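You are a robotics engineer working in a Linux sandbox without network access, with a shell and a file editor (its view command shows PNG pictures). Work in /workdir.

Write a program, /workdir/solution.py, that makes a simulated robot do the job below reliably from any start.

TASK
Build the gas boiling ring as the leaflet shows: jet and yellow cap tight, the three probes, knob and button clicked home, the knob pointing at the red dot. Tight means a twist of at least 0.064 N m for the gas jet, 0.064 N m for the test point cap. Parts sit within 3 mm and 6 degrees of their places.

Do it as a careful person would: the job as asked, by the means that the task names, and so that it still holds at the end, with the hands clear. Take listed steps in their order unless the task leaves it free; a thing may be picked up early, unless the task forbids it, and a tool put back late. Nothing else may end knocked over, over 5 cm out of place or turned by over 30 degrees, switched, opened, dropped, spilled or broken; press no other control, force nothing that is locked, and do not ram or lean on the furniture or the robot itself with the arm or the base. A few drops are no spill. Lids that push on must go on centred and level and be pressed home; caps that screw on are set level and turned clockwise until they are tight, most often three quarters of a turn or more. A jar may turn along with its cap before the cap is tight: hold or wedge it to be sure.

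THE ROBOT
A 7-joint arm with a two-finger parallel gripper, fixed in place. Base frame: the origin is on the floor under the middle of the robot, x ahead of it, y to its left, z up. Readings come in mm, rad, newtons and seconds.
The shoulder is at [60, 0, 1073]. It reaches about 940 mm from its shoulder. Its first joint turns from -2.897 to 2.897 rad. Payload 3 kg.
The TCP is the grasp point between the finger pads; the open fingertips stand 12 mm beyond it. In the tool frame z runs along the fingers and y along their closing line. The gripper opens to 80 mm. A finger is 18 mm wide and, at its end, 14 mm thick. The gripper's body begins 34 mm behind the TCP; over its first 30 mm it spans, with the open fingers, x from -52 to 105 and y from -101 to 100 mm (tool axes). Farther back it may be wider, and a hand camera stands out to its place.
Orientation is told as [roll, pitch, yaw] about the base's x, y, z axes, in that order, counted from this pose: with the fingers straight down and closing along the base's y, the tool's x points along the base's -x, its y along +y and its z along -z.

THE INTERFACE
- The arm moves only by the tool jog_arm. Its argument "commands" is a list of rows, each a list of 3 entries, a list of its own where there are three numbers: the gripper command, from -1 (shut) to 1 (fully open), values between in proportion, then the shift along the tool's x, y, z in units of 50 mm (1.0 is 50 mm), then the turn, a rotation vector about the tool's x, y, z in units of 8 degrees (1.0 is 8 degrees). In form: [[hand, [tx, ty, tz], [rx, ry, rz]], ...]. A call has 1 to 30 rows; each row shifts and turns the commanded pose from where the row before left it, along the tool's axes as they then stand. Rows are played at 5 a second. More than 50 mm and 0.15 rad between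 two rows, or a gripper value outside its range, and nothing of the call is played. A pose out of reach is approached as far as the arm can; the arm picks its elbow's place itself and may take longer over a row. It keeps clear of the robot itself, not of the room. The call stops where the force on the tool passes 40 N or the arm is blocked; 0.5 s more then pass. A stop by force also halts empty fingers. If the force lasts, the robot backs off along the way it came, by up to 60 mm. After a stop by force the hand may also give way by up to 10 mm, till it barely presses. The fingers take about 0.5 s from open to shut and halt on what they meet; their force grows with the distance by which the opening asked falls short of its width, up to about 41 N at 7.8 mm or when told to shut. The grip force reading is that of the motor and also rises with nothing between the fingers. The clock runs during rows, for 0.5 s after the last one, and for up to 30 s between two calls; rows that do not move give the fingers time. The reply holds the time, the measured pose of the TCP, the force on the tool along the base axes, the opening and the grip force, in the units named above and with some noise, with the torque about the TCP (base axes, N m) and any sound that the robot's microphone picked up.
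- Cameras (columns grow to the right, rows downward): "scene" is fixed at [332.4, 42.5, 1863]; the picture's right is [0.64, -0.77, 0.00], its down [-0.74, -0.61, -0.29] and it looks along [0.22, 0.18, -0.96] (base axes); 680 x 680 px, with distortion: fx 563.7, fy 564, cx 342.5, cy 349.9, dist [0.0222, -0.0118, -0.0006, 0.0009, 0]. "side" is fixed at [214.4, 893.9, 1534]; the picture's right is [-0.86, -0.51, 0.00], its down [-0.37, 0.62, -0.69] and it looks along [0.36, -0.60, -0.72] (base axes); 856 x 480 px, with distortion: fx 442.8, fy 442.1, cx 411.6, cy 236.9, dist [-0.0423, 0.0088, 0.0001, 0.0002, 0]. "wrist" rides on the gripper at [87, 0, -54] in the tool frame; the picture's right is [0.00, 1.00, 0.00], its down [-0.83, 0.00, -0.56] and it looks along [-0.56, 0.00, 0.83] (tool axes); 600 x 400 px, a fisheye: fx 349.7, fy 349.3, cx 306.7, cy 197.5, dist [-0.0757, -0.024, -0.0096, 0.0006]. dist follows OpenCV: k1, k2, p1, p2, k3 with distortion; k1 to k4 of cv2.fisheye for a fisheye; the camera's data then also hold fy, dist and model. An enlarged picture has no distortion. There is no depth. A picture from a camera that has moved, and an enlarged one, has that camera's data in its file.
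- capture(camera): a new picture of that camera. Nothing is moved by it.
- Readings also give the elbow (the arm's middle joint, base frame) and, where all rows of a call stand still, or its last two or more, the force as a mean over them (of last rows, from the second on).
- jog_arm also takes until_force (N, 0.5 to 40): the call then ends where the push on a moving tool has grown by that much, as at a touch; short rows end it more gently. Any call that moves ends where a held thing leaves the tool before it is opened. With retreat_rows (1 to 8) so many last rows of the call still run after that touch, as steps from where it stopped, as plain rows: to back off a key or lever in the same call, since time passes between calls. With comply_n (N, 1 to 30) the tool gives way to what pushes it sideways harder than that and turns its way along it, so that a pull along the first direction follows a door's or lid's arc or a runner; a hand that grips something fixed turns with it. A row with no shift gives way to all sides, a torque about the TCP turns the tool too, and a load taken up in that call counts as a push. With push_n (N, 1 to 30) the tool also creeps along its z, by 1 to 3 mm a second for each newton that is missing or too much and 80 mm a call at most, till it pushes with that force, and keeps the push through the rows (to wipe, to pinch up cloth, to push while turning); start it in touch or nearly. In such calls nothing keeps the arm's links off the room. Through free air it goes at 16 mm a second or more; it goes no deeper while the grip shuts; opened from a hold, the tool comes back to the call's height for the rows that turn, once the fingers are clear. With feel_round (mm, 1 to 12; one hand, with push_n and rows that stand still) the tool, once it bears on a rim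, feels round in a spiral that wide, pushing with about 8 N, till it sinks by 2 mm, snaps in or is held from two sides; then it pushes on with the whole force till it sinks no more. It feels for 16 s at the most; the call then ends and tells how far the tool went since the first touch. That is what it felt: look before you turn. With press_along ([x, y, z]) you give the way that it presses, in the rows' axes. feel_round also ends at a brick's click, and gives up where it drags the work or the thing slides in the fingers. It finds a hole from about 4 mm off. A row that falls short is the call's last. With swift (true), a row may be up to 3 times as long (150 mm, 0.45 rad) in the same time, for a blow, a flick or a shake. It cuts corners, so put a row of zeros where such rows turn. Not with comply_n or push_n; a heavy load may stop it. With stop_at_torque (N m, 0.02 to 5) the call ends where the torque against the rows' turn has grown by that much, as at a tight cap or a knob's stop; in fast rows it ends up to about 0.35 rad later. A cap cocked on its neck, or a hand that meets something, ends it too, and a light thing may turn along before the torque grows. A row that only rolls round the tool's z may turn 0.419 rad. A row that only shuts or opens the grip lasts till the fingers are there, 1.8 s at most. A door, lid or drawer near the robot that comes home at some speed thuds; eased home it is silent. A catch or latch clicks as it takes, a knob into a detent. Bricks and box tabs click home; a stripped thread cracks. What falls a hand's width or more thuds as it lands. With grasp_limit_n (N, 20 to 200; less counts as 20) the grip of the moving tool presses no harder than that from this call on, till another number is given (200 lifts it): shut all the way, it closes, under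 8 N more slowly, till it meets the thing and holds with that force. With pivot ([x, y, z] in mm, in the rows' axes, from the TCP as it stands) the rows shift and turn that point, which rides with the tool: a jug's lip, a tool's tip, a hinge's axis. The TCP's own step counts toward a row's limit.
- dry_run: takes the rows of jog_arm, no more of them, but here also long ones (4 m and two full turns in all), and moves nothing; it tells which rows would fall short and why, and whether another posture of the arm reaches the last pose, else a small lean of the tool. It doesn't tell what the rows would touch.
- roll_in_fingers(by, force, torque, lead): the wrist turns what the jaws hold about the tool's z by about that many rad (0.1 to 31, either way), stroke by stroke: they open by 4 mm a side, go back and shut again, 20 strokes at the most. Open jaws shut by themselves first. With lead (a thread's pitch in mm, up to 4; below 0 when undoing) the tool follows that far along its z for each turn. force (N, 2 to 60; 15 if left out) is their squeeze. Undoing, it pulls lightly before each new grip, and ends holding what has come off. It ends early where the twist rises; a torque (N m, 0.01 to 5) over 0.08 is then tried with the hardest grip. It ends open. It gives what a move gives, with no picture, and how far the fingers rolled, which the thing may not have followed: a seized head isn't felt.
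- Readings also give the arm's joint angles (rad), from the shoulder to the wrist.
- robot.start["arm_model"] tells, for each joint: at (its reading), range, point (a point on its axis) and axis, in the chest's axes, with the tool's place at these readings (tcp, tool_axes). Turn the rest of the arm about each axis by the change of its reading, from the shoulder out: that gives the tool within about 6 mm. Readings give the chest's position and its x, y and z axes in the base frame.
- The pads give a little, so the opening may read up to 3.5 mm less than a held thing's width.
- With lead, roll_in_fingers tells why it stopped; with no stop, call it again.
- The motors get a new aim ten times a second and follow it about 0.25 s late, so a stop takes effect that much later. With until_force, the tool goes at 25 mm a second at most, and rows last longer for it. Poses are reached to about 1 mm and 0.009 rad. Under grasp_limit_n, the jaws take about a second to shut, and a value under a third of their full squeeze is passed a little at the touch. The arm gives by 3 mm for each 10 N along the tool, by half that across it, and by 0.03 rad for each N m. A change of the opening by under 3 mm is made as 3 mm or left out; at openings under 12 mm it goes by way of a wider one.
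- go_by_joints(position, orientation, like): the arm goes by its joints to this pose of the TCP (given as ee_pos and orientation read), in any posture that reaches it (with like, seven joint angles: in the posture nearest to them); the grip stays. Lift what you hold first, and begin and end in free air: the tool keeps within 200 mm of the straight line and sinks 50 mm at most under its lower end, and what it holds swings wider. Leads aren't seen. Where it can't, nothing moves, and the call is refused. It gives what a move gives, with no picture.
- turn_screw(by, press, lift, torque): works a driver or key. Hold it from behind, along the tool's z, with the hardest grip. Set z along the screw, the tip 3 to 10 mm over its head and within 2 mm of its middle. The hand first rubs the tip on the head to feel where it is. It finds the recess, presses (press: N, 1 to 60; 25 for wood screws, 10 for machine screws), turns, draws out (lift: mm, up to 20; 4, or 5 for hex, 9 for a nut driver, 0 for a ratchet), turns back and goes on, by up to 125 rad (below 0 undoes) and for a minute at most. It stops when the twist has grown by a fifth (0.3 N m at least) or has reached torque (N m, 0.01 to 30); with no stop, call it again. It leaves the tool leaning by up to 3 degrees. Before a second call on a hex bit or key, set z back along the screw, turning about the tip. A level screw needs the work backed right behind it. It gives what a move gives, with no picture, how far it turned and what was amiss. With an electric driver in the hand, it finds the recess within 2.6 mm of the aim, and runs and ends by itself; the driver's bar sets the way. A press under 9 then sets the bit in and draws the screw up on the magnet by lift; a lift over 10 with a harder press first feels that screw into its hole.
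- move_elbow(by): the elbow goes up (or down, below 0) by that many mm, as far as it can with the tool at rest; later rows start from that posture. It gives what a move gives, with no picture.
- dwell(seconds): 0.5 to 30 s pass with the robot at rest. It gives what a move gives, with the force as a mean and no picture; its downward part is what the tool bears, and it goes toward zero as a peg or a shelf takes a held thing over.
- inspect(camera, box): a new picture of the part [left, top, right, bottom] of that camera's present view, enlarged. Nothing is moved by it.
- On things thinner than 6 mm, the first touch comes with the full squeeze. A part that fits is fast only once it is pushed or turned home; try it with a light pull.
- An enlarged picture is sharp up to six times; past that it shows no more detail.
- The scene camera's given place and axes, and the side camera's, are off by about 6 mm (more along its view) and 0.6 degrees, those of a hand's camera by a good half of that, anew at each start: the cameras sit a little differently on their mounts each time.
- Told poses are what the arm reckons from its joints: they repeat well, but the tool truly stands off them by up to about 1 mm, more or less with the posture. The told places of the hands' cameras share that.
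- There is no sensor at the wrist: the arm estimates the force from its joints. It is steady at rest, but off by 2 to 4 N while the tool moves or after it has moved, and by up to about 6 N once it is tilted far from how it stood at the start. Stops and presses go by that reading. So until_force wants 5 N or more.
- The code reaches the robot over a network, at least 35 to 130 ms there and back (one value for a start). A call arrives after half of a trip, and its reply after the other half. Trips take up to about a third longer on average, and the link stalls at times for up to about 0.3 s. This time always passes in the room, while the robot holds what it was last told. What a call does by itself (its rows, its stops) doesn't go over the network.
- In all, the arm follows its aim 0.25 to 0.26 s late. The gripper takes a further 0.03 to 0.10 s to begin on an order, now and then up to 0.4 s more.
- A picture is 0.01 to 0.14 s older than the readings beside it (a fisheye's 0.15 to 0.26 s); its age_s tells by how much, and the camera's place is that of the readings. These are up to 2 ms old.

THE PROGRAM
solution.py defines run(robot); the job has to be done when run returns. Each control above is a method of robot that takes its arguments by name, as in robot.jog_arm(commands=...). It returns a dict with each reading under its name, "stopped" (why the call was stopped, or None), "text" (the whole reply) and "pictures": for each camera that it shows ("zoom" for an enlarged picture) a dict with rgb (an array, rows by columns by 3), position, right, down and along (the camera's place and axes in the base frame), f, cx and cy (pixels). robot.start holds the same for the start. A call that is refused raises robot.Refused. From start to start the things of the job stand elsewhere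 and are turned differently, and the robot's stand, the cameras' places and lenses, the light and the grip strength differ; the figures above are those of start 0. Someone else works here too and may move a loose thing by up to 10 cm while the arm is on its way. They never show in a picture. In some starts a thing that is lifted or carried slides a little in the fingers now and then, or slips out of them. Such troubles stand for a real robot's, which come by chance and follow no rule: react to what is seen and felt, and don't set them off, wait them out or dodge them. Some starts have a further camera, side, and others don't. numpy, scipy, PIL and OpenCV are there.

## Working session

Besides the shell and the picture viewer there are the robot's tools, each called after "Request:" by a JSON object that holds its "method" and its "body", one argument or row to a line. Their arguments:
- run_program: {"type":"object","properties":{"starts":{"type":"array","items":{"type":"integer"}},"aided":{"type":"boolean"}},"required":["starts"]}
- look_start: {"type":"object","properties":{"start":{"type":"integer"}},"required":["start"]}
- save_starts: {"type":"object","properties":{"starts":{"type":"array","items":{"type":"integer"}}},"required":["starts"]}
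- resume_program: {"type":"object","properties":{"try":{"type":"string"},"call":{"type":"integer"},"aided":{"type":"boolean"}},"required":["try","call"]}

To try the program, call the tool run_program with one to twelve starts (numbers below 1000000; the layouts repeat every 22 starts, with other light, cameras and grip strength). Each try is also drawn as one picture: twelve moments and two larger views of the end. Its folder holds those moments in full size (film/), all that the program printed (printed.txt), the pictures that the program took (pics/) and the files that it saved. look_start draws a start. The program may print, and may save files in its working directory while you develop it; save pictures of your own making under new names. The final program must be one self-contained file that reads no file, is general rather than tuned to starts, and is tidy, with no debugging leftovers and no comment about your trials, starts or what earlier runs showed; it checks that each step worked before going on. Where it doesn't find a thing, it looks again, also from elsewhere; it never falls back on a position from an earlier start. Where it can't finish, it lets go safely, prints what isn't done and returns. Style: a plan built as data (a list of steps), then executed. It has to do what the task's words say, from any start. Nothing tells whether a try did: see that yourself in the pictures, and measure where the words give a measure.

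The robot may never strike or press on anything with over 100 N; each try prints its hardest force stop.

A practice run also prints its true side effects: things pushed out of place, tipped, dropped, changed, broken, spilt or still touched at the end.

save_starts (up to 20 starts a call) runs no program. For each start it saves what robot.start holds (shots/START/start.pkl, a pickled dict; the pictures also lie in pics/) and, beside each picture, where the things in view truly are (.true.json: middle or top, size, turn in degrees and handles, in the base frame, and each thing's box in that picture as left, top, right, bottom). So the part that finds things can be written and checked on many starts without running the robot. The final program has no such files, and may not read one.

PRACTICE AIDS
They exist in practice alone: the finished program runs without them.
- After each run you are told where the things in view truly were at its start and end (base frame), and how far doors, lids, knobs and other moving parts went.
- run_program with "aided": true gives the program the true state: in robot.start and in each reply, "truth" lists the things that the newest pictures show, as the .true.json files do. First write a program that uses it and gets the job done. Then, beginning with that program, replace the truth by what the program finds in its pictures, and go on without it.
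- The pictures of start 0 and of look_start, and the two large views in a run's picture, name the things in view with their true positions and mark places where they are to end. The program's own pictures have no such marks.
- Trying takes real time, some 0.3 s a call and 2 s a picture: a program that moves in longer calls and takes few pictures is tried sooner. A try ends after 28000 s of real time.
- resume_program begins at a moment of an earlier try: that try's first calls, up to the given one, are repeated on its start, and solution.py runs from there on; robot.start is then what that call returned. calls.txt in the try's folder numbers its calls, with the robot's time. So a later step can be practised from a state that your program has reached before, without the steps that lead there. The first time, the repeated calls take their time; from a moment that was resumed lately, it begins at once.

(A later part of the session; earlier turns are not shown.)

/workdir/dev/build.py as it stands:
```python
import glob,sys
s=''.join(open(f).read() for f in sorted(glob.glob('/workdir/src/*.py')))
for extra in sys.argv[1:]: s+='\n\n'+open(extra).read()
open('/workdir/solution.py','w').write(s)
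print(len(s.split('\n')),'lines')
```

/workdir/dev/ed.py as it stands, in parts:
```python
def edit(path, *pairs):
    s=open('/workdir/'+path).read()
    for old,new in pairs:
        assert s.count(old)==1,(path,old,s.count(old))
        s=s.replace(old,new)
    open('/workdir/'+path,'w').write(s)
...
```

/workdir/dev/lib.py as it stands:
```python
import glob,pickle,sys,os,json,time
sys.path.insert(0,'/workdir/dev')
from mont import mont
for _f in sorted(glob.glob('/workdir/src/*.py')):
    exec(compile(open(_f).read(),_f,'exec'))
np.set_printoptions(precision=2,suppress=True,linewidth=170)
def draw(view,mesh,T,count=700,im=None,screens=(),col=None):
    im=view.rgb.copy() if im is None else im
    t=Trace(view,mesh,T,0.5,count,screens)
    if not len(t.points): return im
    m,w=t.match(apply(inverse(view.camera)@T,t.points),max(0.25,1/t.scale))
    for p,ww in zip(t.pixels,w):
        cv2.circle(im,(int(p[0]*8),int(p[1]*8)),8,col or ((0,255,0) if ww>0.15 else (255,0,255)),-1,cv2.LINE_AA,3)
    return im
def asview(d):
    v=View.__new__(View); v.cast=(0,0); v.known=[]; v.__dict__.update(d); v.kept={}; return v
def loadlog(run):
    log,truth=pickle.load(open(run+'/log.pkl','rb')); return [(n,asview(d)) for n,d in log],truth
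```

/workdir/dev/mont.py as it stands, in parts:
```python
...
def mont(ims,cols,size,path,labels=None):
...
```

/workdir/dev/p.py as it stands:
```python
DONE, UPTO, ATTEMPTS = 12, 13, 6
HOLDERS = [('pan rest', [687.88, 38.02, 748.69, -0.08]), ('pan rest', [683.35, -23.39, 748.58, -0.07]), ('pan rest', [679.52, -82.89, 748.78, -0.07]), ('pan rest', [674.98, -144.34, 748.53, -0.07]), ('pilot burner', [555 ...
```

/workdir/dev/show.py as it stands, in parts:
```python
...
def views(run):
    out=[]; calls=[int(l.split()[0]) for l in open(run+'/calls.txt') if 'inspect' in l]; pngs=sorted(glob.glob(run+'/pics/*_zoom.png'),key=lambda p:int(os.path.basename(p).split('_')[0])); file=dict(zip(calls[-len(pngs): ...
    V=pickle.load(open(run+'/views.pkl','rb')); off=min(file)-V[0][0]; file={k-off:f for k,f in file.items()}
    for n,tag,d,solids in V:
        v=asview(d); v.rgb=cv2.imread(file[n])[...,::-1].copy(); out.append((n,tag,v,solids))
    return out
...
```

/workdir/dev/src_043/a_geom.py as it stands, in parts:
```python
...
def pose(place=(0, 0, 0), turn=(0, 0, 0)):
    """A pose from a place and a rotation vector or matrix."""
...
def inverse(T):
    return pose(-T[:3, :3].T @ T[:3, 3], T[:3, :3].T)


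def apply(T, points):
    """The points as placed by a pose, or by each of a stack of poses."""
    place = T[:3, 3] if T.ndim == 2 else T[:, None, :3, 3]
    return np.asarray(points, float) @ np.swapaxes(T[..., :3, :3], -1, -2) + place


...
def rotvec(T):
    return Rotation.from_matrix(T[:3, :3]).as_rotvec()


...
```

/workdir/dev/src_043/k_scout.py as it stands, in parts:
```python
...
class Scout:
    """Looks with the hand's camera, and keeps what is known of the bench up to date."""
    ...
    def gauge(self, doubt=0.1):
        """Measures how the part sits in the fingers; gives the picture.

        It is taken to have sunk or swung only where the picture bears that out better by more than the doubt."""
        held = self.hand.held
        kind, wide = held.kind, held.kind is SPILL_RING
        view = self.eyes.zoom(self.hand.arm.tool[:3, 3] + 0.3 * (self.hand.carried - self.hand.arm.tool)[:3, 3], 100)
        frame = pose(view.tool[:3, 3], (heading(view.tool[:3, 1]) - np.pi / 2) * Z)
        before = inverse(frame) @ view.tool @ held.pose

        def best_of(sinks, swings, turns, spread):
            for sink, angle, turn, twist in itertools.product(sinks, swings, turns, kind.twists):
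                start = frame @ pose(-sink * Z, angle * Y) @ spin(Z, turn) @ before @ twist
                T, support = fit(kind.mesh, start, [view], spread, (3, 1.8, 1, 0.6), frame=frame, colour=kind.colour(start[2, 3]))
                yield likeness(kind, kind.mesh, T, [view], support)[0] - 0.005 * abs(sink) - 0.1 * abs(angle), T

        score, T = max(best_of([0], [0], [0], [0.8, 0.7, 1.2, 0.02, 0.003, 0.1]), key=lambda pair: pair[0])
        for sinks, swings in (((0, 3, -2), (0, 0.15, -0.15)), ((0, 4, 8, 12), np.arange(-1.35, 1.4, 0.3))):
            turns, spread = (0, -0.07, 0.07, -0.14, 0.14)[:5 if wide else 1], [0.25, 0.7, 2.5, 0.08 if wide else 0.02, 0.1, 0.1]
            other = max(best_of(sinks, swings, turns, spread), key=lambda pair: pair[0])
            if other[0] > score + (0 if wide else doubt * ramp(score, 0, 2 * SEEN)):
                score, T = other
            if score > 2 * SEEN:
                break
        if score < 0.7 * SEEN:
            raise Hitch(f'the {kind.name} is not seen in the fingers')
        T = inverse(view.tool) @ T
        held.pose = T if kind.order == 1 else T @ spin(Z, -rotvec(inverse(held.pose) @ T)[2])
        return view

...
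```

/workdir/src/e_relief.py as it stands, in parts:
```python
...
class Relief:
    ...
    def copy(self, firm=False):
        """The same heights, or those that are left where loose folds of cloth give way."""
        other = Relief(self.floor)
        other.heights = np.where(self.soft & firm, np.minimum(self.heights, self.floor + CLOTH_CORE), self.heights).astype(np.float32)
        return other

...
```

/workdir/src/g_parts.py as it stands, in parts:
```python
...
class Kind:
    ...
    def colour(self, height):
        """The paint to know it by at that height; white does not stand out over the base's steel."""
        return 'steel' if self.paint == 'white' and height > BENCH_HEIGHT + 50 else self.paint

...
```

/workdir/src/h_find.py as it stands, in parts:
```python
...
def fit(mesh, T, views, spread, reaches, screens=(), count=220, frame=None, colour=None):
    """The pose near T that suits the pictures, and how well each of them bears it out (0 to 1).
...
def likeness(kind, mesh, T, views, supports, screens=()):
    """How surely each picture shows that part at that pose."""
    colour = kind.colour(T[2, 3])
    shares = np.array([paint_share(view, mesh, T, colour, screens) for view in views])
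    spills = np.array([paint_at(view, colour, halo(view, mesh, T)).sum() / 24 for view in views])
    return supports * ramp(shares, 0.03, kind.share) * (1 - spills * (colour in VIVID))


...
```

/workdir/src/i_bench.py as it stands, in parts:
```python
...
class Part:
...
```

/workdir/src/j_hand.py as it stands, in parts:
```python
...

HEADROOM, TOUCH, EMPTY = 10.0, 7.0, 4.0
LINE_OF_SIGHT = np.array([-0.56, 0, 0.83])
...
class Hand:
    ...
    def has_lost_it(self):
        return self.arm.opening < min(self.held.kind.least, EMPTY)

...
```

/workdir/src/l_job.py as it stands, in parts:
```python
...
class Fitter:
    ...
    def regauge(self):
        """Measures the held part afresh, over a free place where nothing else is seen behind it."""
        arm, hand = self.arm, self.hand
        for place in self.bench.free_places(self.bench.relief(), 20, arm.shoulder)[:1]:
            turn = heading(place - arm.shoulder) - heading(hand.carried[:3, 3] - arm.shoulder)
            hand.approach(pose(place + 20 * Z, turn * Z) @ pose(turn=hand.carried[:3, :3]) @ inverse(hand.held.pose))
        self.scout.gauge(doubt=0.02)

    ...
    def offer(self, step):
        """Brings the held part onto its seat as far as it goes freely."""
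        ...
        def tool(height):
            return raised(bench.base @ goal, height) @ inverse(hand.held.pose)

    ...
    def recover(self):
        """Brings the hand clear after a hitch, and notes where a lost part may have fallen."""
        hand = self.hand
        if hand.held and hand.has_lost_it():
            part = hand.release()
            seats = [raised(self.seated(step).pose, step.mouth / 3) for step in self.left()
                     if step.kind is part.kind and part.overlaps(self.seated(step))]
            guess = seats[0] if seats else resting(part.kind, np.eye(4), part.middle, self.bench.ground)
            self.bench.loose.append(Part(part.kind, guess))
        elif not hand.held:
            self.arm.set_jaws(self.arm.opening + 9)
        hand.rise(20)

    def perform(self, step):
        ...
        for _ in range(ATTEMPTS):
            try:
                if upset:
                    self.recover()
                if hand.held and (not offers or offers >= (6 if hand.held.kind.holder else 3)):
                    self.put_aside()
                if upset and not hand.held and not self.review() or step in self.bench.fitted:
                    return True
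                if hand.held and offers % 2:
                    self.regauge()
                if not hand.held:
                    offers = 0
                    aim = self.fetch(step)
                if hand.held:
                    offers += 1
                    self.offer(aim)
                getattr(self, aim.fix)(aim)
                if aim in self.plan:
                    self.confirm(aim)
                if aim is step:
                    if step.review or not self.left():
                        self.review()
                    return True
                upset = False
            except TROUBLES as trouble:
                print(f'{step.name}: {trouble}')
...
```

```bash
cd /workdir; pkill -f routes.py; sleep 1; grep -c . /tmp/r2.log; grep -E "FAIL|LOOP|STUCK" /tmp/r2.log | cut -c1-200; cp -r src dev/src_045; python dev/build.py dev/trace.py; python -c "import ast;ast.parse(open('solution.py').read())"; cat dev/trace.py | head -80; cat dev/sum.sh; df -h /workdir | tail -1
```

```text
144
124 knob bezel FAIL the hand has no room to  [  65. -175.  -28.] 88 5s 
155 igniter FAIL the hand has no room to  [ 15. -25.   6.] 90 13s 
191 igniter FAIL the hand has no room to  [16. 22.  6.] 90 9s 
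202 pilot burner FAIL the hand has no room to  [137. -31. -65.] 90 9s 
2432 lines
# development wrapper: logs to trace.txt, saves views
import pickle, time, traceback, os
np.set_printoptions(precision=1, suppress=True, linewidth=200)
_log = open('trace.txt', 'w'); _t0 = time.time(); _S = dict(n=0, truth={}, views=[], fitter=None)
def LOG(*a):
    print(f"[{_S['n']}]", *a, file=_log, flush=True)
def _wrap(cls, name, after):
    inner = getattr(cls, name)
    def outer(self, *a, **k):
        r = inner(self, *a, **k); after(self, r, *a, **k); return r
    setattr(cls, name, outer)
def _call(self, r, control, **k):
    _S['n'] += 1
    for t in r.get('truth', []):
        old = [v for key, v in _S['truth'].items() if key[0] == t['name']]
        if old:
            o = min(old, key=lambda v: np.linalg.norm(np.subtract(v['centre'], t['centre'])))
            d = np.subtract(t['centre'], o['centre']); f = _S['fitter']
            if np.linalg.norm(d) > 1.5 and not (t['name'] == 'pan rest' and 50 < np.linalg.norm(d)) and not (f and f.hand.held and f.hand.held.kind.name == t['name']):
                LOG('   MOVED', t['name'], d, 'tilt', o['tilt'], t['tilt'])
        _S['truth'] = {key: v for key, v in _S['truth'].items() if key[0] != t['name'] or t['name'] == 'pan rest'}
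        _S['truth'][(t['name'], round(t['centre'][0] / 25), round(t['centre'][1] / 25))] = t
    odd = [l.replace('the force on the tool changed by as much as was asked', 'touch').split('; the commanded')[0] for l in r['text'].split('\n') if l.startswith(('heard', 'stopped', 'rolled', 'note')) or 'short' in l]
    if control not in ('jog_arm', 'inspect') or odd or 'push_n' in k:
        LOG('   ', control, {a: b for a, b in k.items() if a in ('push_n', 'until_force', 'feel_round')}, r.get('ee_pos'), 'F', r.get('force'), 'w', r.get('grip_width'), odd)
_wrap(Arm, 'call', _call)
def _err(kind, T):
    ts = [t for t in _S['truth'].values() if t['name'] == kind.name]
    m = apply(T, kind.mesh.middle); tilt = np.degrees(angle_between(T[:3, 2], Z))
    if not ts: return f'at {m} tilt {tilt:.0f}'
    t = min(ts, key=lambda t: np.linalg.norm(m - t['centre']))
    return f"at {m} tilt {tilt:.0f} err {m - t['centre']} truetilt {t['tilt']}"
def _keep(tag, view, solids):
    d = {k: v for k, v in view.__dict__.items() if k not in ('kept', 'rgb', 'known')}
    _S['views'].append((view.number, tag, d, solids))
def _zoom(self, view, *a, **k): view.number = _S['n']; _S['view'] = view
_wrap(Eyes, 'zoom', _zoom)
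_find_base = find_base
def find_base(view, guess):
    T, s = _find_base(view, guess); LOG('find_base', T[:3, 3], f'{s:.2f}'); _keep('base', view, [('base', T)]); return T, s
_calibrate = calibrate
def calibrate(base, views):
    T, M, s = _calibrate(base, views); LOG('calibrate', T[:3, 3], M[:3, 3], rotvec(M) * 1000, f'{s:.2f}')
    for v in views: _keep('cal', v, [('base', T)])
    return T, M, s
_find_parts = find_parts
def find_parts(views, *a):
    t = time.time(); P = _find_parts(views, *a)
    LOG(f'find_parts {time.time() - t:.0f}s wanted {len(a[2])} found {len(P)}')
    for p in P: LOG('     ', p.kind.name, f'{p.score:.2f}', _err(p.kind, p.pose))
    for v in views: _keep('tile', v, [(p.kind.name, p.pose) for p in P])
    return P
def _refine(self, r, part, views, radius):
    LOG('  refine', part.kind.name, r, f'{part.score:.2f}', _err(part.kind, part.pose)); _keep('refine', views[-1], [(part.kind.name, part.pose)])
_wrap(Scout, 'refine', _refine)
def _plan(self, r, part, *a, **k):
    if len(a) < 3: return
    if r.tool is None: return LOG('  plan none')
    at = inverse(part.pose) @ r.tool
    LOG('  plan', f'cost {r.cost:.1f} at {at[:3, 3]} hold lean {np.degrees(angle_between(-at[:3, 2], Z)):.0f} tool x {r.tool[:3, 0]} z {r.tool[:3, 2]}')
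_wrap(Hand, 'plan_halt', lambda self, r, *a: LOG('  HALT', r[0][:3, 3], r[0][:3, 2]))
_wrap(Hand, 'plan_grip', _plan)
_wrap(Hand, 'lower', lambda self, r, *a, **k: LOG(f'  lower {r:.1f}', (self.arm.tool - a[0])[:2, 3], 'F', self.arm.reading['force']))
_wrap(Hand, 'grasp', lambda self, r, part, w: LOG(f'  grasp {self.arm.opening:.1f}/{w.width} gap {w.gap} skew {0 if w.entry is None else np.linalg.norm(rotvec(inverse(w.at) @ w.entry)):.1f}', self.held.pose[:3, 3]))
_fit = fit
def fit(mesh, T, views, *a, **k):
    r = _fit(mesh, T, views, *a, **k)
    if mesh is BASE: _S['base'] = (views[-1], r[1][0], (r[0] - T)[:3, 3])
    return r
_likeness = likeness
def likeness(*a):
    r = _likeness(*a); _S.setdefault('like', []).append(r.mean()); return r
_gauge = Scout.gauge
def gauge(self, *a, **k):
    before = self.hand.held.pose.copy(); _S['like'] = []
    try: return _gauge(self, *a, **k)
    finally:
        after = self.hand.held.pose
        LOG('  gauge', (after - before)[:3, 3], np.degrees(rotvec(after @ inverse(before))), f"{_S['like'][0]:.2f} {max(_S['like']):.2f} n{len(_S['like'])}", _err(self.hand.held.kind, self.hand.carried))
        _keep('gauge', _S['view'], [(self.hand.held.kind.name, self.hand.carried), ('base', self.bench.base)])
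#!/bin/bash
# short digest of the traces of a run number
for d in runs/$1_start*; do echo "== $d $(grep -c 'STEP.*True' $d/trace.txt) steps, $(grep STEP $d/trace.txt | tail -1 | cut -d' ' -f2-)"; grep -E "HITCH|HALT|Error|False|feel_round|thud|crack|find_parts|MOVED" $d/trace.txt | grep -vE "MOVED.*\[ ?-?[0-4]\. +-?[0-4]\. +-?[0-4]\.\]|RECOVERED" | cut -c1-${3:-130} | head -${2:-25}; done
/dev/vda        252G  4.9G   77G   6% /
```

Request:
{"method": "run_program", "body": {
  "starts": [47,49,50,52]
}}

```text
start 47: the program ran to its end; ended at 1073 s after 501 calls; force stops 0; side effects: none; picture: runs/045_start47/film.png
truly, at the start (base frame, mm): gas boiling ring middle [548.0, 181.0, 788.0], turned -93.0 degrees; spill ring middle [613.0, 466.0, 757.0], turned 118.0 degrees; burner body middle [467.0, 709.0, 762.0], turned -117.0 degrees; flame ring middle [394.0, 525.0, 757.0], turned -33.0 degrees; burner cap middle [378.0, 359.0, 752.0], turned 111.0 degrees; pan rest middle [622.0, -6.0, 787.0], turned 1.0 degrees; pan rest middle [623.0, -66.0, 787.0], turned 1.0 degrees; pan rest middle [623.0, -126.0, 787.0], turned 1.0 degrees; pan rest middle [624.0, -186.0, 787.0], turned 1.0 degrees; knob bezel middle [443.0, -14.0, 752.0], turned -89.0 degrees; gas jet middle [525.0, -287.0, 747.0], turned 62.0 degrees; igniter middle [524.0, -67.0, 774.0], turned -89.0 degrees; thermocouple middle [525.0, -122.0, 776.0], turned -89.0 degrees; pilot burner middle [523.0, -12.0, 773.0], turned -89.0 degrees; gas knob middle [379.0, -56.0, 762.0], turned -171.0 degrees; spark button middle [482.0, -117.0, 756.0], turned 136.0 degrees
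truly, at the end (base frame, mm): gas boiling ring middle [548.0, 181.0, 788.0], turned -93.0 degrees; spill ring middle [564.0, 179.0, 819.0], turned 151.0 degrees; burner body middle [563.0, 180.0, 832.0], turned -122.0 degrees; flame ring middle [563.0, 180.0, 856.0], turned -80.0 degrees; burner cap middle [563.0, 180.0, 868.0], turned -20.0 degrees; pan rest middle [616.0, 123.0, 849.0], turned -48.0 degrees; pan rest middle [621.0, 232.0, 849.0], turned 42.0 degrees; pan rest middle [511.0, 238.0, 849.0], turned 132.0 degrees; pan rest middle [506.0, 128.0, 849.0], turned -138.0 degrees; knob bezel middle [427.0, 186.0, 814.0], turned 10.0 degrees; gas jet middle [563.0, 180.0, 832.0], turned -167.0 degrees; igniter middle [565.0, 224.0, 837.0], turned -23.0 degrees; thermocouple middle [519.0, 182.0, 838.0], turned -6.0 degrees; pilot burner middle [561.0, 136.0, 835.0], turned 5.0 degrees; gas knob middle [426.0, 186.0, 833.0], turned -93.0 degrees; spark button middle [423.0, 107.0, 822.0], turned -132.0 degrees
The boiling ring is built.

start 49: the program ran to its end; ended at 1256 s after 599 calls; force stops 0; side effects: none; picture: runs/045_start49/film.png
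truly, at the start (base frame, mm): gas boiling ring middle [567.0, 293.0, 788.0], turned -93.0 degrees; spill ring middle [596.0, 628.0, 757.0], turned 76.0 degrees; burner body middle [376.0, 668.0, 767.0], turned -178.0 degrees; flame ring middle [436.0, 564.0, 757.0], turned 85.0 degrees; burner cap middle [378.0, 478.0, 752.0], turned -65.0 degrees; pan rest middle [638.0, 75.0, 787.0], turned 0.0 degrees; pan rest middle [638.0, 15.0, 787.0], turned 0.0 degrees; pan rest middle [638.0, -45.0, 787.0], turned 0.0 degrees; pan rest middle [638.0, -105.0, 787.0], turned 0.0 degrees; knob bezel middle [467.0, -181.0, 744.0], turned 8.0 degrees; gas jet middle [645.0, -191.0, 747.0], turned -37.0 degrees; igniter middle [540.0, 15.0, 774.0], turned -90.0 degrees; thermocouple middle [540.0, -40.0, 776.0], turned -90.0 degrees; pilot burner middle [540.0, 70.0, 773.0], turned -90.0 degrees; gas knob middle [384.0, -44.0, 761.0], turned -67.0 degrees; spark button middle [485.0, -65.0, 756.0], turned -90.0 degrees
truly, at the end (base frame, mm): gas boiling ring middle [566.0, 293.0, 788.0], turned -93.0 degrees; spill ring middle [580.0, 293.0, 819.0], turned 116.0 degrees; burner body middle [581.0, 293.0, 832.0], turned 42.0 degrees; flame ring middle [581.0, 293.0, 856.0], turned 32.0 degrees; burner cap middle [581.0, 293.0, 868.0], turned -167.0 degrees; pan rest middle [632.0, 234.0, 849.0], turned -48.0 degrees; pan rest middle [638.0, 344.0, 849.0], turned 42.0 degrees; pan rest middle [529.0, 349.0, 849.0], turned 132.0 degrees; pan rest middle [523.0, 240.0, 849.0], turned -138.0 degrees; knob bezel middle [445.0, 299.0, 814.0], turned -73.0 degrees; gas jet middle [581.0, 292.0, 832.0], turned -168.0 degrees; igniter middle [583.0, 336.0, 837.0], turned -175.0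 degrees; thermocouple middle [537.0, 294.0, 838.0], turned 176.0 degrees; pilot burner middle [579.0, 248.0, 835.0], turned -144.0 degrees; gas knob middle [444.0, 299.0, 833.0], turned -94.0 degrees; spark button middle [440.0, 219.0, 822.0], turned -147.0 degrees
test point cap: the fingers shut on 0.0 mm, not on the test point cap
spill ring: the spill ring is not seen in the fingers
spill ring: the arm was stopped: stopped in row 4: the held thing left the tool; the commanded pose is now the measured one
pan rest 4: the arm was stopped: stopped in row 4: the held thing left the tool; the commanded pose is now the measured one
The boiling ring is built.

start 50: the program ran to its end; ended at 1037 s after 506 calls; force stops 0; side effects: none; picture: runs/045_start50/film.png
truly, at the start (base frame, mm): gas boiling ring middle [578.0, 348.0, 788.0], turned -86.0 degrees; spill ring middle [604.0, 604.0, 757.0], turned -82.0 degrees; burner body middle [376.0, 649.0, 762.0], turned 80.0 degrees; flame ring middle [453.0, 643.0, 757.0], turned -94.0 degrees; burner cap middle [409.0, 535.0, 756.0], turned 110.0 degrees; pan rest middle [649.0, 116.0, 787.0], turned -9.0 degrees; pan rest middle [640.0, 56.0, 787.0], turned -9.0 degrees; pan rest middle [631.0, -3.0, 787.0], turned -9.0 degrees; pan rest middle [621.0, -62.0, 787.0], turned -9.0 degrees; knob bezel middle [442.0, 119.0, 752.0], turned 66.0 degrees; gas jet middle [520.0, -147.0, 747.0], turned -115.0 degrees; igniter middle [543.0, 72.0, 774.0], turned -99.0 degrees; thermocouple middle [534.0, 18.0, 776.0], turned -99.0 degrees; pilot burner middle [551.0, 126.0, 773.0], turned -99.0 degrees; gas knob middle [379.0, 43.0, 760.0], turned -120.0 degrees; spark button middle [476.0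, 2.0, 756.0], turned -99.0 degrees
truly, at the end (base frame, mm): gas boiling ring middle [578.0, 347.0, 788.0], turned -86.0 degrees; spill ring middle [592.0, 350.0, 819.0], turned 158.0 degrees; burner body middle [593.0, 348.0, 832.0], turned 116.0 degrees; flame ring middle [593.0, 349.0, 856.0], turned -123.0 degrees; burner cap middle [593.0, 349.0, 868.0], turned 38.0 degrees; pan rest middle [651.0, 298.0, 849.0], turned -41.0 degrees; pan rest middle [643.0, 407.0, 849.0], turned 49.0 degrees; pan rest middle [534.0, 399.0, 849.0], turned 139.0 degrees; pan rest middle [542.0, 290.0, 849.0], turned -131.0 degrees; knob bezel middle [456.0, 339.0, 814.0], turned -5.0 degrees; gas jet middle [593.0, 349.0, 832.0], turned -40.0 degrees; igniter middle [589.0, 392.0, 837.0], turned 174.0 degrees; thermocouple middle [549.0, 345.0, 838.0], turned -178.0 degrees; pilot burner middle [596.0, 305.0, 835.0], turned 34.0 degrees; gas knob middle [456.0, 339.0, 833.0], turned -85.0 degrees; spark button middle [462.0, 259.0, 822.0], turned -15.0 degrees
The boiling ring is built.

start 52: the program ran to its end; ended at 746 s after 282 calls; force stops 0; side effects: none; picture: runs/045_start52/film.png
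truly, at the start (base frame, mm): gas boiling ring middle [365.0, 560.0, 788.0], turned -52.0 degrees; spill ring middle [177.0, 788.0, 757.0], turned 46.0 degrees; burner body middle [-92.0, 806.0, 762.0], turned -168.0 degrees; flame ring middle [71.0, 700.0, 757.0], turned -45.0 degrees; burner cap middle [124.0, 597.0, 756.0], turned -9.0 degrees; pan rest middle [587.0, 497.0, 787.0], turned 44.0 degrees; pan rest middle [629.0, 454.0, 787.0], turned 44.0 degrees; pan rest middle [671.0, 411.0, 787.0], turned 44.0 degrees; pan rest middle [713.0, 368.0, 787.0], turned 44.0 degrees; knob bezel middle [593.0, 121.0, 744.0], turned 57.0 degrees; gas jet middle [730.0, 314.0, 749.0], turned 55.0 degrees; igniter middle [558.0, 386.0, 774.0], turned -46.0 degrees; thermocouple middle [597.0, 346.0, 776.0], turned -46.0 degrees; pilot burner middle [520.0, 425.0, 773.0], turned -46.0 degrees; gas knob middle [510.0, 268.0, 762.0], turned 0.0 degrees; spark button middle [575.0, 290.0, 756.0], turned -46.0 degrees
truly, at the end (base frame, mm): gas boiling ring middle [364.0, 559.0, 788.0], turned -52.0 degrees; spill ring middle [177.0, 788.0, 757.0], turned 46.0 degrees; burner body middle [-92.0, 806.0, 762.0], turned -168.0 degrees; flame ring middle [71.0, 700.0, 757.0], turned -45.0 degrees; burner cap middle [124.0, 597.0, 756.0], turned -9.0 degrees; pan rest middle [586.0, 500.0, 787.0], turned 44.0 degrees; pan rest middle [628.0, 456.0, 787.0], turned 44.0 degrees; pan rest middle [670.0, 413.0, 787.0], turned 44.0 degrees; pan rest middle [711.0, 370.0, 787.0], turned 44.0 degrees; knob bezel middle [593.0, 121.0, 744.0], turned 57.0 degrees; gas jet middle [376.0, 568.0, 832.0], turned 36.0 degrees; igniter middle [349.0, 603.0, 837.0], turned -18.0 degrees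; thermocouple middle [622.0, 358.0, 758.0], turned -73.0 degrees; pilot burner middle [517.0, 430.0, 773.0], turned -44.0 degrees; gas knob middle [508.0, 270.0, 762.0], turned 0.0 degrees; spark button middle [573.0, 292.0, 756.0], turned -46.0 degrees
thermocouple: the thermocouple is not seen in the fingers
thermocouple: the thermocouple is not seen in the fingers
thermocouple: the thermocouple is not seen in the fingers
thermocouple: the thermocouple is not seen in the fingers
thermocouple: the thermocouple is not seen in the fingers
thermocouple: the thermocouple is not seen in the fingers
thermocouple: the thermocouple is not seen in the fingers
thermocouple: the thermocouple is not seen in the fingers
thermocouple: the thermocouple is not seen in the fingers
thermocouple: the thermocouple does not click
thermocouple: the thermocouple is not seen in the fingers
thermocouple: the thermocouple is not seen in the fingers
thermocouple: the thermocouple is not seen in the fingers
thermocouple: the thermocouple is not seen in the fingers
thermocouple: the thermocouple is not seen in the fingers
thermocouple: the thermocouple is not seen in the fingers
Not done: thermocouple, pilot burner, spill ring, burner body, flame ring, burner cap, pan rest 1, pan rest 2, pan rest 3, pan rest 4, knob bezel, gas knob, spark button
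```

```bash
cd /workdir; ls runs | tail -6; grep -n "thermo" runs/045_start52/trace.txt | head -5; sed -n '/STEP.*igniter/,$p' runs/045_start52/trace.txt | cut -c1-190 | head -90
```

```text
044_start50
044_start51
045_start47
045_start49
045_start50
045_start52
22:[32]       thermocouple 0.33 at [599.1 346.5 774.5] tilt 0
25:[39]   refine thermocouple True 0.34 at [597.6 345.9 774.5] tilt 0
104:[186]   refine thermocouple True 0.47 at [596.5 346.4 774.4] tilt 1
106:[189]   refine thermocouple True 0.41 at [596.9 345.5 775.3] tilt 1
110:[199] HITCH the thermocouple is not seen in the fingers
[183] STEP igniter True clock 591 real 1097
[186]   refine thermocouple True 0.47 at [596.5 346.4 774.4] tilt 1
[186]   plan cost 0.9 at [ 0.  -0.  37.5] hold lean 0 tool x [ 0.9  0.4 -0. ] z [-0. -0. -1.]
[189]   refine thermocouple True 0.41 at [596.9 345.5 775.3] tilt 1
[189]   plan cost 1.5 at [ 0.  0. 39.] hold lean 0 tool x [ 0.9  0.5 -0. ] z [-0. -0. -1.]
[194]   lower 0.2 [-0.5 -0.1] F [-1.5, -0.6, 0.4]
[195]   grasp 11.0/12 gap 16 skew 0.0 [ 0.5  0.1 39.3]
[199] HITCH the thermocouple is not seen in the fingers
[199]   gauge [0. 0. 0.] [0. 0. 0.] 0.05 0.11 n50 at [341.1 541.2 874.5] tilt 0
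[200]   RECOVERED True
[203] HITCH the thermocouple is not seen in the fingers
[203]   gauge [0. 0. 0.] [0. 0. 0.] 0.05 0.11 n50 at [470.4 357.1 795. ] tilt 0
[204]   RECOVERED True
[206] HITCH the thermocouple is not seen in the fingers
[206]   gauge [0. 0. 0.] [0. 0. 0.] 0.06 0.11 n50 at [470.5 356.6 794.7] tilt 0
[207]   RECOVERED True
[209] HITCH the thermocouple is not seen in the fingers
[209]   gauge [0. 0. 0.] [0. 0. 0.] 0.07 0.13 n50 at [470.6 356.3 794.3] tilt 0
[210]   RECOVERED True
[212] HITCH the thermocouple is not seen in the fingers
[212]   gauge [0. 0. 0.] [0. 0. 0.] 0.09 0.12 n50 at [470.7 356.6 794.4] tilt 0
[213]   RECOVERED True
[215] HITCH the thermocouple is not seen in the fingers
[215]   gauge [0. 0. 0.] [0. 0. 0.] 0.06 0.12 n50 at [469.9 356.5 795.1] tilt 0
[216]   RECOVERED True
[218] HITCH the thermocouple is not seen in the fingers
[218]   gauge [0. 0. 0.] [0. 0. 0.] 0.07 0.12 n50 at [469.7 356.6 795.2] tilt 0
[219]   RECOVERED True
[221] HITCH the thermocouple is not seen in the fingers
[221]   gauge [0. 0. 0.] [0. 0. 0.] 0.07 0.12 n50 at [470.1 357.1 795.1] tilt 0
[222]   RECOVERED True
[224] HITCH the thermocouple is not seen in the fingers
[224]   gauge [0. 0. 0.] [0. 0. 0.] 0.09 0.13 n50 at [470.  356.7 794.1] tilt 0
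[225]   RECOVERED True
[227]   gauge [-1.7  0.6  0.3] [-0.4 -2.4 -0. ] 0.09 0.11 n50 at [470.4 357.  794.3] tilt 2
[229]   gauge [-0.   0.  -0.2] [-0.2  0.  -0. ] 0.11 0.20 n50 at [340.1 540.  875.3] tilt 1
[229]      base 0.45 [ 0.4 -0.1  0.5]
[233]   lower 0.1 [ 0.4 -0. ] F [-1.4, 0.3, -0.5]
[234]   gauge [-0.4  0.1  1.6] [ 0.  -0.6  0. ] 0.10 0.18 n50 at [341.6 540.7 853.5] tilt 1
[234]      base 0.44 [0.3 0.1 0.4]
[238]   lower 0.1 [-0.4  0.1] F [-0.2, -0.2, -0.6]
[238]   offered [-0.3 -0.3 -1.9]
[239]     jog_arm {'push_n': 30} [341.6, 542.9, 834.4] F [-5.0, -8.3, 29.8] w 4.8 []
[240]     jog_arm {'push_n': 30} [341.6, 542.9, 834.4] F [-5.1, -8.4, 29.7] w 4.8 []
[244]     jog_arm {'push_n': 30} [342.0, 544.0, 830.2] F [-5.9, -8.9, 29.8] w 16.8 []
[245]     jog_arm {'push_n': 30} [342.0, 544.0, 830.2] F [-6.0, -9.0, 29.9] w 16.8 []
[250]     jog_arm {'push_n': 30} [342.1, 544.0, 830.1] F [-6.0, -12.2, 29.6] w 16.8 []
[251]     jog_arm {'push_n': 30} [342.1, 544.0, 830.1] F [-6.3, -13.2, 31.9] w 16.8 []
[253] HITCH the thermocouple does not click
[254]   RECOVERED True
[257] HITCH the thermocouple is not seen in the fingers
[257]   gauge [0. 0. 0.] [0. 0. 0.] 0.05 0.13 n50 at [341.8 540.5 875. ] tilt 0
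[258]   RECOVERED True
[261] HITCH the thermocouple is not seen in the fingers
[261]   gauge [0. 0. 0.] [0. 0. 0.] 0.05 0.13 n50 at [471.8 356.8 794.5] tilt 0
[262]   RECOVERED True
[264] HITCH the thermocouple is not seen in the fingers
[264]   gauge [0. 0. 0.] [0. 0. 0.] 0.04 0.12 n50 at [471.9 355.9 794.4] tilt 0
[265]   RECOVERED True
[267] HITCH the thermocouple is not seen in the fingers
[267]   gauge [0. 0. 0.] [0. 0. 0.] 0.05 0.13 n50 at [471.1 356.1 795. ] tilt 0
[268]   RECOVERED True
[270] HITCH the thermocouple is not seen in the fingers
[270]   gauge [0. 0. 0.] [0. 0. 0.] 0.05 0.13 n50 at [471.7 356.1 794.8] tilt 0
[271]   RECOVERED True
[273] HITCH the thermocouple is not seen in the fingers
[273]   gauge [0. 0. 0.] [0. 0. 0.] 0.05 0.13 n50 at [471.6 356.1 795. ] tilt 0
[273] STEP thermocouple False clock 730 real 1320
[274]   RECOVERED True
[280]   lower -0.0 [0.4 0.5] F [-1.8, -0.2, 0.2]
```

```bash
cd /workdir; cat dev/show.py | head -40; python dev/show.py runs/045_start52 189,199,203,229,234,257 3 500
```

```text
from lib import *
KINDS={k.name:k.mesh for k in list(globals().values()) if isinstance(k,Kind)}; KINDS['base']=BASE
def views(run):
    out=[]; calls=[int(l.split()[0]) for l in open(run+'/calls.txt') if 'inspect' in l]; pngs=sorted(glob.glob(run+'/pics/*_zoom.png'),key=lambda p:int(os.path.basename(p).split('_')[0])); file=dict(zip(calls[-len(pngs):],pngs))
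    V=pickle.load(open(run+'/views.pkl','rb')); off=min(file)-V[0][0]; file={k-off:f for k,f in file.items()}
    for n,tag,d,solids in V:
        v=asview(d); v.rgb=cv2.imread(file[n])[...,::-1].copy(); out.append((n,tag,v,solids))
    return out
if __name__=='__main__':
    run=glob.glob('runs/'+sys.argv[1]+'*')[0] if not sys.argv[1].startswith('runs') else sys.argv[1]
    want=sys.argv[2].split(','); cols=int(sys.argv[3]) if len(sys.argv)>3 else 4; size=int(sys.argv[4]) if len(sys.argv)>4 else 400
    ims,labels=[],[]
    for n,tag,v,solids in views(run):
        if (tag in want or str(n) in want) and f'{n} {tag}' not in labels:
            im=v.rgb.copy()
            if len(sys.argv)<6:
              for name,T in solids:
                try: im=draw(v,KINDS[name],T,300 if name=='base' else 90,im)
                except Exception as e: pass
            ims.append(im); labels.append(f'{n} {tag}')
    mont(ims,cols,size,'v/a.png',labels)
```

View /workdir/v/a.png

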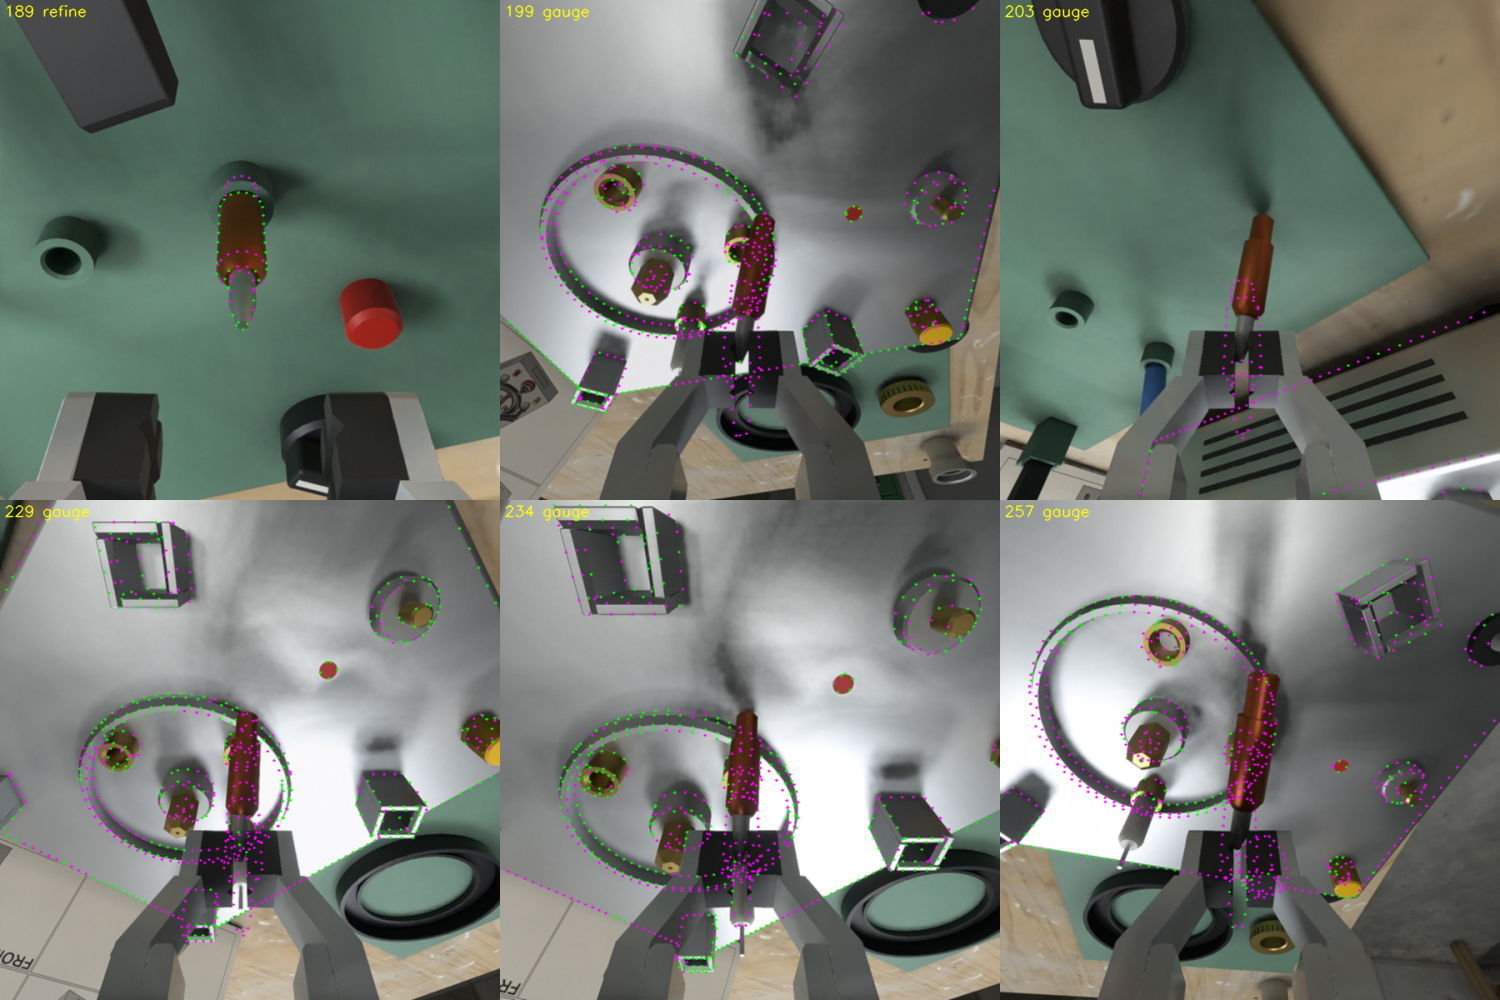

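```bash
cd /workdir; grep -h "left the tool" runs/*/trace.txt | grep jog_arm | sed 's/.* w \([0-9.]*\) .*/\1/' | sort -n | uniq -c; cat dev/mkp.py dev/res.py; grep -h "gauge" runs/04[345]*/trace.txt | awk '{print $0}' | grep -oE "[0-9]\.[0-9]{2} [0-9]\.[0-9]{2} n[0-9]+" | awk '{print $3}' | sort | uniq -c
```

```text
     28 0.0
# writes dev/p.py for a resume: run DONE UPTO ATTEMPTS
import sys,pickle,numpy as np
d=pickle.load(open(sys.argv[1]+'/bench.pkl','rb'))
H=[(k,[round(float(x),2) for x in (*T[:3,3],np.arctan2(T[1,0],T[0,0]))]) for k,T in d['loose'] if k in('pan rest','igniter','thermocouple','pilot burner')]
open('/workdir/dev/p.py','w').write(f"DONE, UPTO, ATTEMPTS = {sys.argv[2]}, {sys.argv[3]}, {sys.argv[4]}\nHOLDERS = {H}\n")
# resume: the first DONE steps count as fitted, and only UPTO steps are done
def _run(robot):
    robot.start = {**robot.start, **robot.dwell(seconds=0.5), 'pictures': robot.capture(camera='wrist')['pictures']}
    fitter = Fitter(robot, PLAN)
    fitter.bench.fitted = {s: s.seat for s in PLAN[:DONE]}
    fitter.bench.holders = [(REST_HOLDER if k == 'pan rest' else PROBE_HOLDER, spot(*v)) for k, v in globals().get('HOLDERS', [])]
    built = fitter.bench.built
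    fitter.bench.built = lambda: built() if fitter.bench.base is not None else []
    if fitter.prepare():
        while fitter.left() and PLAN.index(fitter.left()[0]) < UPTO and fitter.perform(fitter.left()[0]): pass
        fitter.withdraw()
    print('left', [s.name for s in fitter.left()])
    301 n10
      1 n150
      4 n246
     30 n30
     21 n46
     35 n50
```

```bash
cd /workdir; dev/sum.sh 045 40 170 | grep -v "start52" | head -70
```

```text
== runs/045_start47 16 steps, STEP spark button True clock 1067 real 1686
[26] find_parts 90s wanted 16 found 16
[50]     jog_arm {'push_n': 8, 'feel_round': 4} [565.1, 172.0, 843.5] F [0.4, 1.8, 2.1] w 15.5 ['stopped in row 12: it sank and bears again, or is held from two sides']
[89]     jog_arm {'push_n': 8, 'feel_round': 4} [429.7, 267.8, 834.0] F [1.2, -1.4, -0.6] w 17.1 ['stopped in row 12: it sank and bears again, or is held from two sides']
[155]     jog_arm {'push_n': 8, 'feel_round': 5} [519.5, 182.3, 851.0] F [0.3, -0.1, 1.6] w 10.8 ['stopped in row 11: it sank and bears again, or is held from two sides']
[186]     jog_arm {'push_n': 8, 'feel_round': 5} [562.1, 137.1, 844.4] F [0.4, 0.2, 3.0] w 10.8 ['stopped in row 12: it sank and bears again, or is held from two sides']
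== runs/045_start49 16 steps, STEP spark button True clock 1249 real 2046
[24] find_parts 89s wanted 16 found 17
[41]   refine pan rest False 0.32 at [624.1 830.1 780.9] tilt 2
[45]   HALT [566.  213.1 819.1] [-0. -1.  0.]
[113] HITCH the fingers shut on 0.0 mm, not on the test point cap
[117]   refine test point cap False 0.61 at [ 434.4 -105.   755.2] tilt 0
[119] find_parts 3s wanted 1 found 1
[143]     jog_arm {'push_n': 8, 'feel_round': 4} [448.4, 378.9, 835.0] F [1.8, 1.4, 0.9] w 16.8 ['stopped in row 12: it sank and bears again, or is held from two sides']
[258] HITCH the spill ring is not seen in the fingers
[259] HITCH the arm was stopped: stopped in row 4: the held thing left the tool; the commanded pose is now the measured one
[476] HITCH the arm was stopped: stopped in row 4: the held thing left the tool; the commanded pose is now the measured one
== runs/045_start50 16 steps, STEP spark button True clock 1031 real 1471
[25] find_parts 91s wanted 16 found 17
[52]     jog_arm {'push_n': 8, 'feel_round': 4} [589.8, 356.3, 843.8] F [4.0, 4.1, 0.8] w 15.9 ['stopped in row 12: it sank and bears again, or is held from two sides']
[90]     jog_arm {'push_n': 8, 'feel_round': 4} [450.3, 418.4, 835.6] F [0.9, -0.1, 1.5] w 16.5 ['stopped in row 12: it sank and bears again, or is held from two sides']
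[186]     jog_arm {'push_n': 8, 'feel_round': 5} [596.1, 304.5, 843.4] F [1.7, 0.2, 2.5] w 12.0 ['stopped in row 12: it sank and bears again, or is held from two sides']
[353]     jog_arm {'push_n': 8, 'feel_round': 8} [664.1, 432.9, 883.4] F [-1.7, -1.3, -1.3] w 14.1 ['stopped in row 12: it sank and bears again, or is held from two sides
[380]     jog_arm {'push_n': 8, 'feel_round': 8} [509.3, 420.1, 883.2] F [-1.3, 1.7, -0.5] w 14.1 ['stopped in row 12: it sank and bears again, or is held from two sides'
[496]     jog_arm {'push_n': 8, 'feel_round': 4} [462.4, 260.0, 830.3] F [1.4, 0.1, 2.8] w 16.5 ['stopped in row 12: it sank and bears again, or is held from two sides']
[32] find_parts 86s wanted 16 found 15
[52] find_parts 132s wanted 1 found 3
[58]   refine pan rest False 0.33 at [432.7 773.2 776.8] tilt 12
[60]   refine pan rest False 0.15 at [478.  462.9 793.7] tilt 15
[62]   HALT [404.7 489.7 817.8] [ 0.7 -0.7  0. ]
[141]     jog_arm {'push_n': 8, 'feel_round': 4} [219.1, 547.6, 833.5] F [-0.3, 0.7, 0.2] w 16.6 ['stopped in row 12: it sank and bears again, or is held from two sides']
[199] HITCH the thermocouple is not seen in the fingers
[203] HITCH the thermocouple is not seen in the fingers
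[206] HITCH the thermocouple is not seen in the fingers
[209] HITCH the thermocouple is not seen in the fingers
[212] HITCH the thermocouple is not seen in the fingers
[215] HITCH the thermocouple is not seen in the fingers
[218] HITCH the thermocouple is not seen in the fingers
[221] HITCH the thermocouple is not seen in the fingers
[224] HITCH the thermocouple is not seen in the fingers
[253] HITCH the thermocouple does not click
[257] HITCH the thermocouple is not seen in the fingers
[261] HITCH the thermocouple is not seen in the fingers
[264] HITCH the thermocouple is not seen in the fingers
[267] HITCH the thermocouple is not seen in the fingers
[270] HITCH the thermocouple is not seen in the fingers
[273] HITCH the thermocouple is not seen in the fingers
[273] STEP thermocouple False clock 730 real 1320
```

```bash
cd /workdir; python - <<'E'
import sys; sys.path.insert(0,'dev')
from ed import *
edit('src/k_scout.py',
("""        before = inverse(frame) @ view.tool @ held.pose

""","""        before = inverse(frame) @ view.tool @ held.pose
        deepest = min(apply(before, kind.mesh.corners)[:, 2].max() + 13, 26)

"""),
("[0] - 0.005 * abs(sink) - 0.1 * abs(angle), T","[0] - 0.005 * min(abs(sink), 12) - 0.1 * abs(angle), T"),
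("((0, 4, 8, 12), np.arange(-1.35, 1.4, 0.3))):","(np.arange(0, deepest, 4), np.arange(-1.35, 1.4, 0.3))):"))
edit('src/j_hand.py',
("HEADROOM, TOUCH, EMPTY = 10.0, 7.0, 4.0","HEADROOM, TOUCH, EMPTY = 10.0, 7.0, 0.8"),
("return self.arm.opening < min(self.held.kind.least, EMPTY)","return self.arm.opening < EMPTY"))
edit('src/l_job.py',
("""                if hand.held and offers % 2:
                    self.regauge()
                if not hand.held:""","""                if not hand.held:"""),
("""                    offers += 1
                    self.offer(aim)""","""                    offers += 1
                    if offers % 2 == 0:
                        self.regauge()
                    self.offer(aim)"""))
E
python dev/build.py; cat dev/lib.py | head -30; cat > dev/t50.py <<'E'
from show import *
from types import SimpleNamespace as NS
K={k.name:k for k in list(globals().values()) if isinstance(k,Kind)}
run=sys.argv[1]; want=sys.argv[2].split(',') if len(sys.argv)>2 else None
ims,labels=[],[]
for n,tag,v,solids in views(run):
    if tag!='gauge' or want and str(n) not in want: continue
    kind=K[solids[0][0]]; held=Part(kind,inverse(v.tool)@solids[0][1]); p0=held.pose.copy()
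    s=Scout.__new__(Scout); s.hand=NS(held=held,arm=NS(tool=v.tool),carried=solids[0][1]); s.eyes=NS(zoom=lambda *a:v)
    t=time.time()
    try: s.gauge(0.02); r='ok'
    except Hitch as e: r='HITCH'
    T=v.tool@held.pose
    print(n,kind.name,r,(held.pose-p0)[:3,3].round(1),np.degrees(rotvec(held.pose@inverse(p0))).round(1),likeness(kind,kind.mesh,T,[v],fit(kind.mesh,T,[v],[.01]*3+[1e-4]*3,(0.6,),colour=kind.colour(T[2,3]))[1]).round(2),f'{time.time()-t:.1f}s')
    ims.append(draw(v,kind.mesh,T,90,v.rgb.copy())); labels.append(str(n))
mont(ims[:12],4,400,'v/a.png',labels[:12])
E
cd dev/..; OMP_NUM_THREADS=1 python dev/t50.py runs/045_start52 199,203,206,229,234,257,261,273
```

```text
2323 lines
import glob,pickle,sys,os,json,time
sys.path.insert(0,'/workdir/dev')
from mont import mont
for _f in sorted(glob.glob('/workdir/src/*.py')):
    exec(compile(open(_f).read(),_f,'exec'))
np.set_printoptions(precision=2,suppress=True,linewidth=170)
def draw(view,mesh,T,count=700,im=None,screens=(),col=None):
    im=view.rgb.copy() if im is None else im
    t=Trace(view,mesh,T,0.5,count,screens)
    if not len(t.points): return im
    m,w=t.match(apply(inverse(view.camera)@T,t.points),max(0.25,1/t.scale))
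    for p,ww in zip(t.pixels,w):
        cv2.circle(im,(int(p[0]*8),int(p[1]*8)),8,col or ((0,255,0) if ww>0.15 else (255,0,255)),-1,cv2.LINE_AA,3)
    return im
def asview(d):
    v=View.__new__(View); v.cast=(0,0); v.known=[]; v.__dict__.update(d); v.kept={}; return v
def loadlog(run):
    log,truth=pickle.load(open(run+'/log.pkl','rb')); return [(n,asview(d)) for n,d in log],truth
199 thermocouple HITCH [0. 0. 0.] [0. 0. 0.] [0.02] 0.9s
203 thermocouple HITCH [0. 0. 0.] [0. 0. 0.] [0.01] 0.8s
206 thermocouple HITCH [0. 0. 0.] [0. 0. 0.] [0.03] 0.8s
229 thermocouple ok [24.3  1.5 18. ] [-2.8 33.5 -0.3] [0.4] 0.8s
234 thermocouple ok [23.2  2.  17.6] [-2.9 31.3 -0.3] [0.35] 0.8s
257 thermocouple HITCH [0. 0. 0.] [0. 0. 0.] [0.06] 0.8s
261 thermocouple HITCH [0. 0. 0.] [0. 0. 0.] [0.02] 0.8s
273 thermocouple HITCH [0. 0. 0.] [0. 0. 0.] [0.04] 0.8s
```

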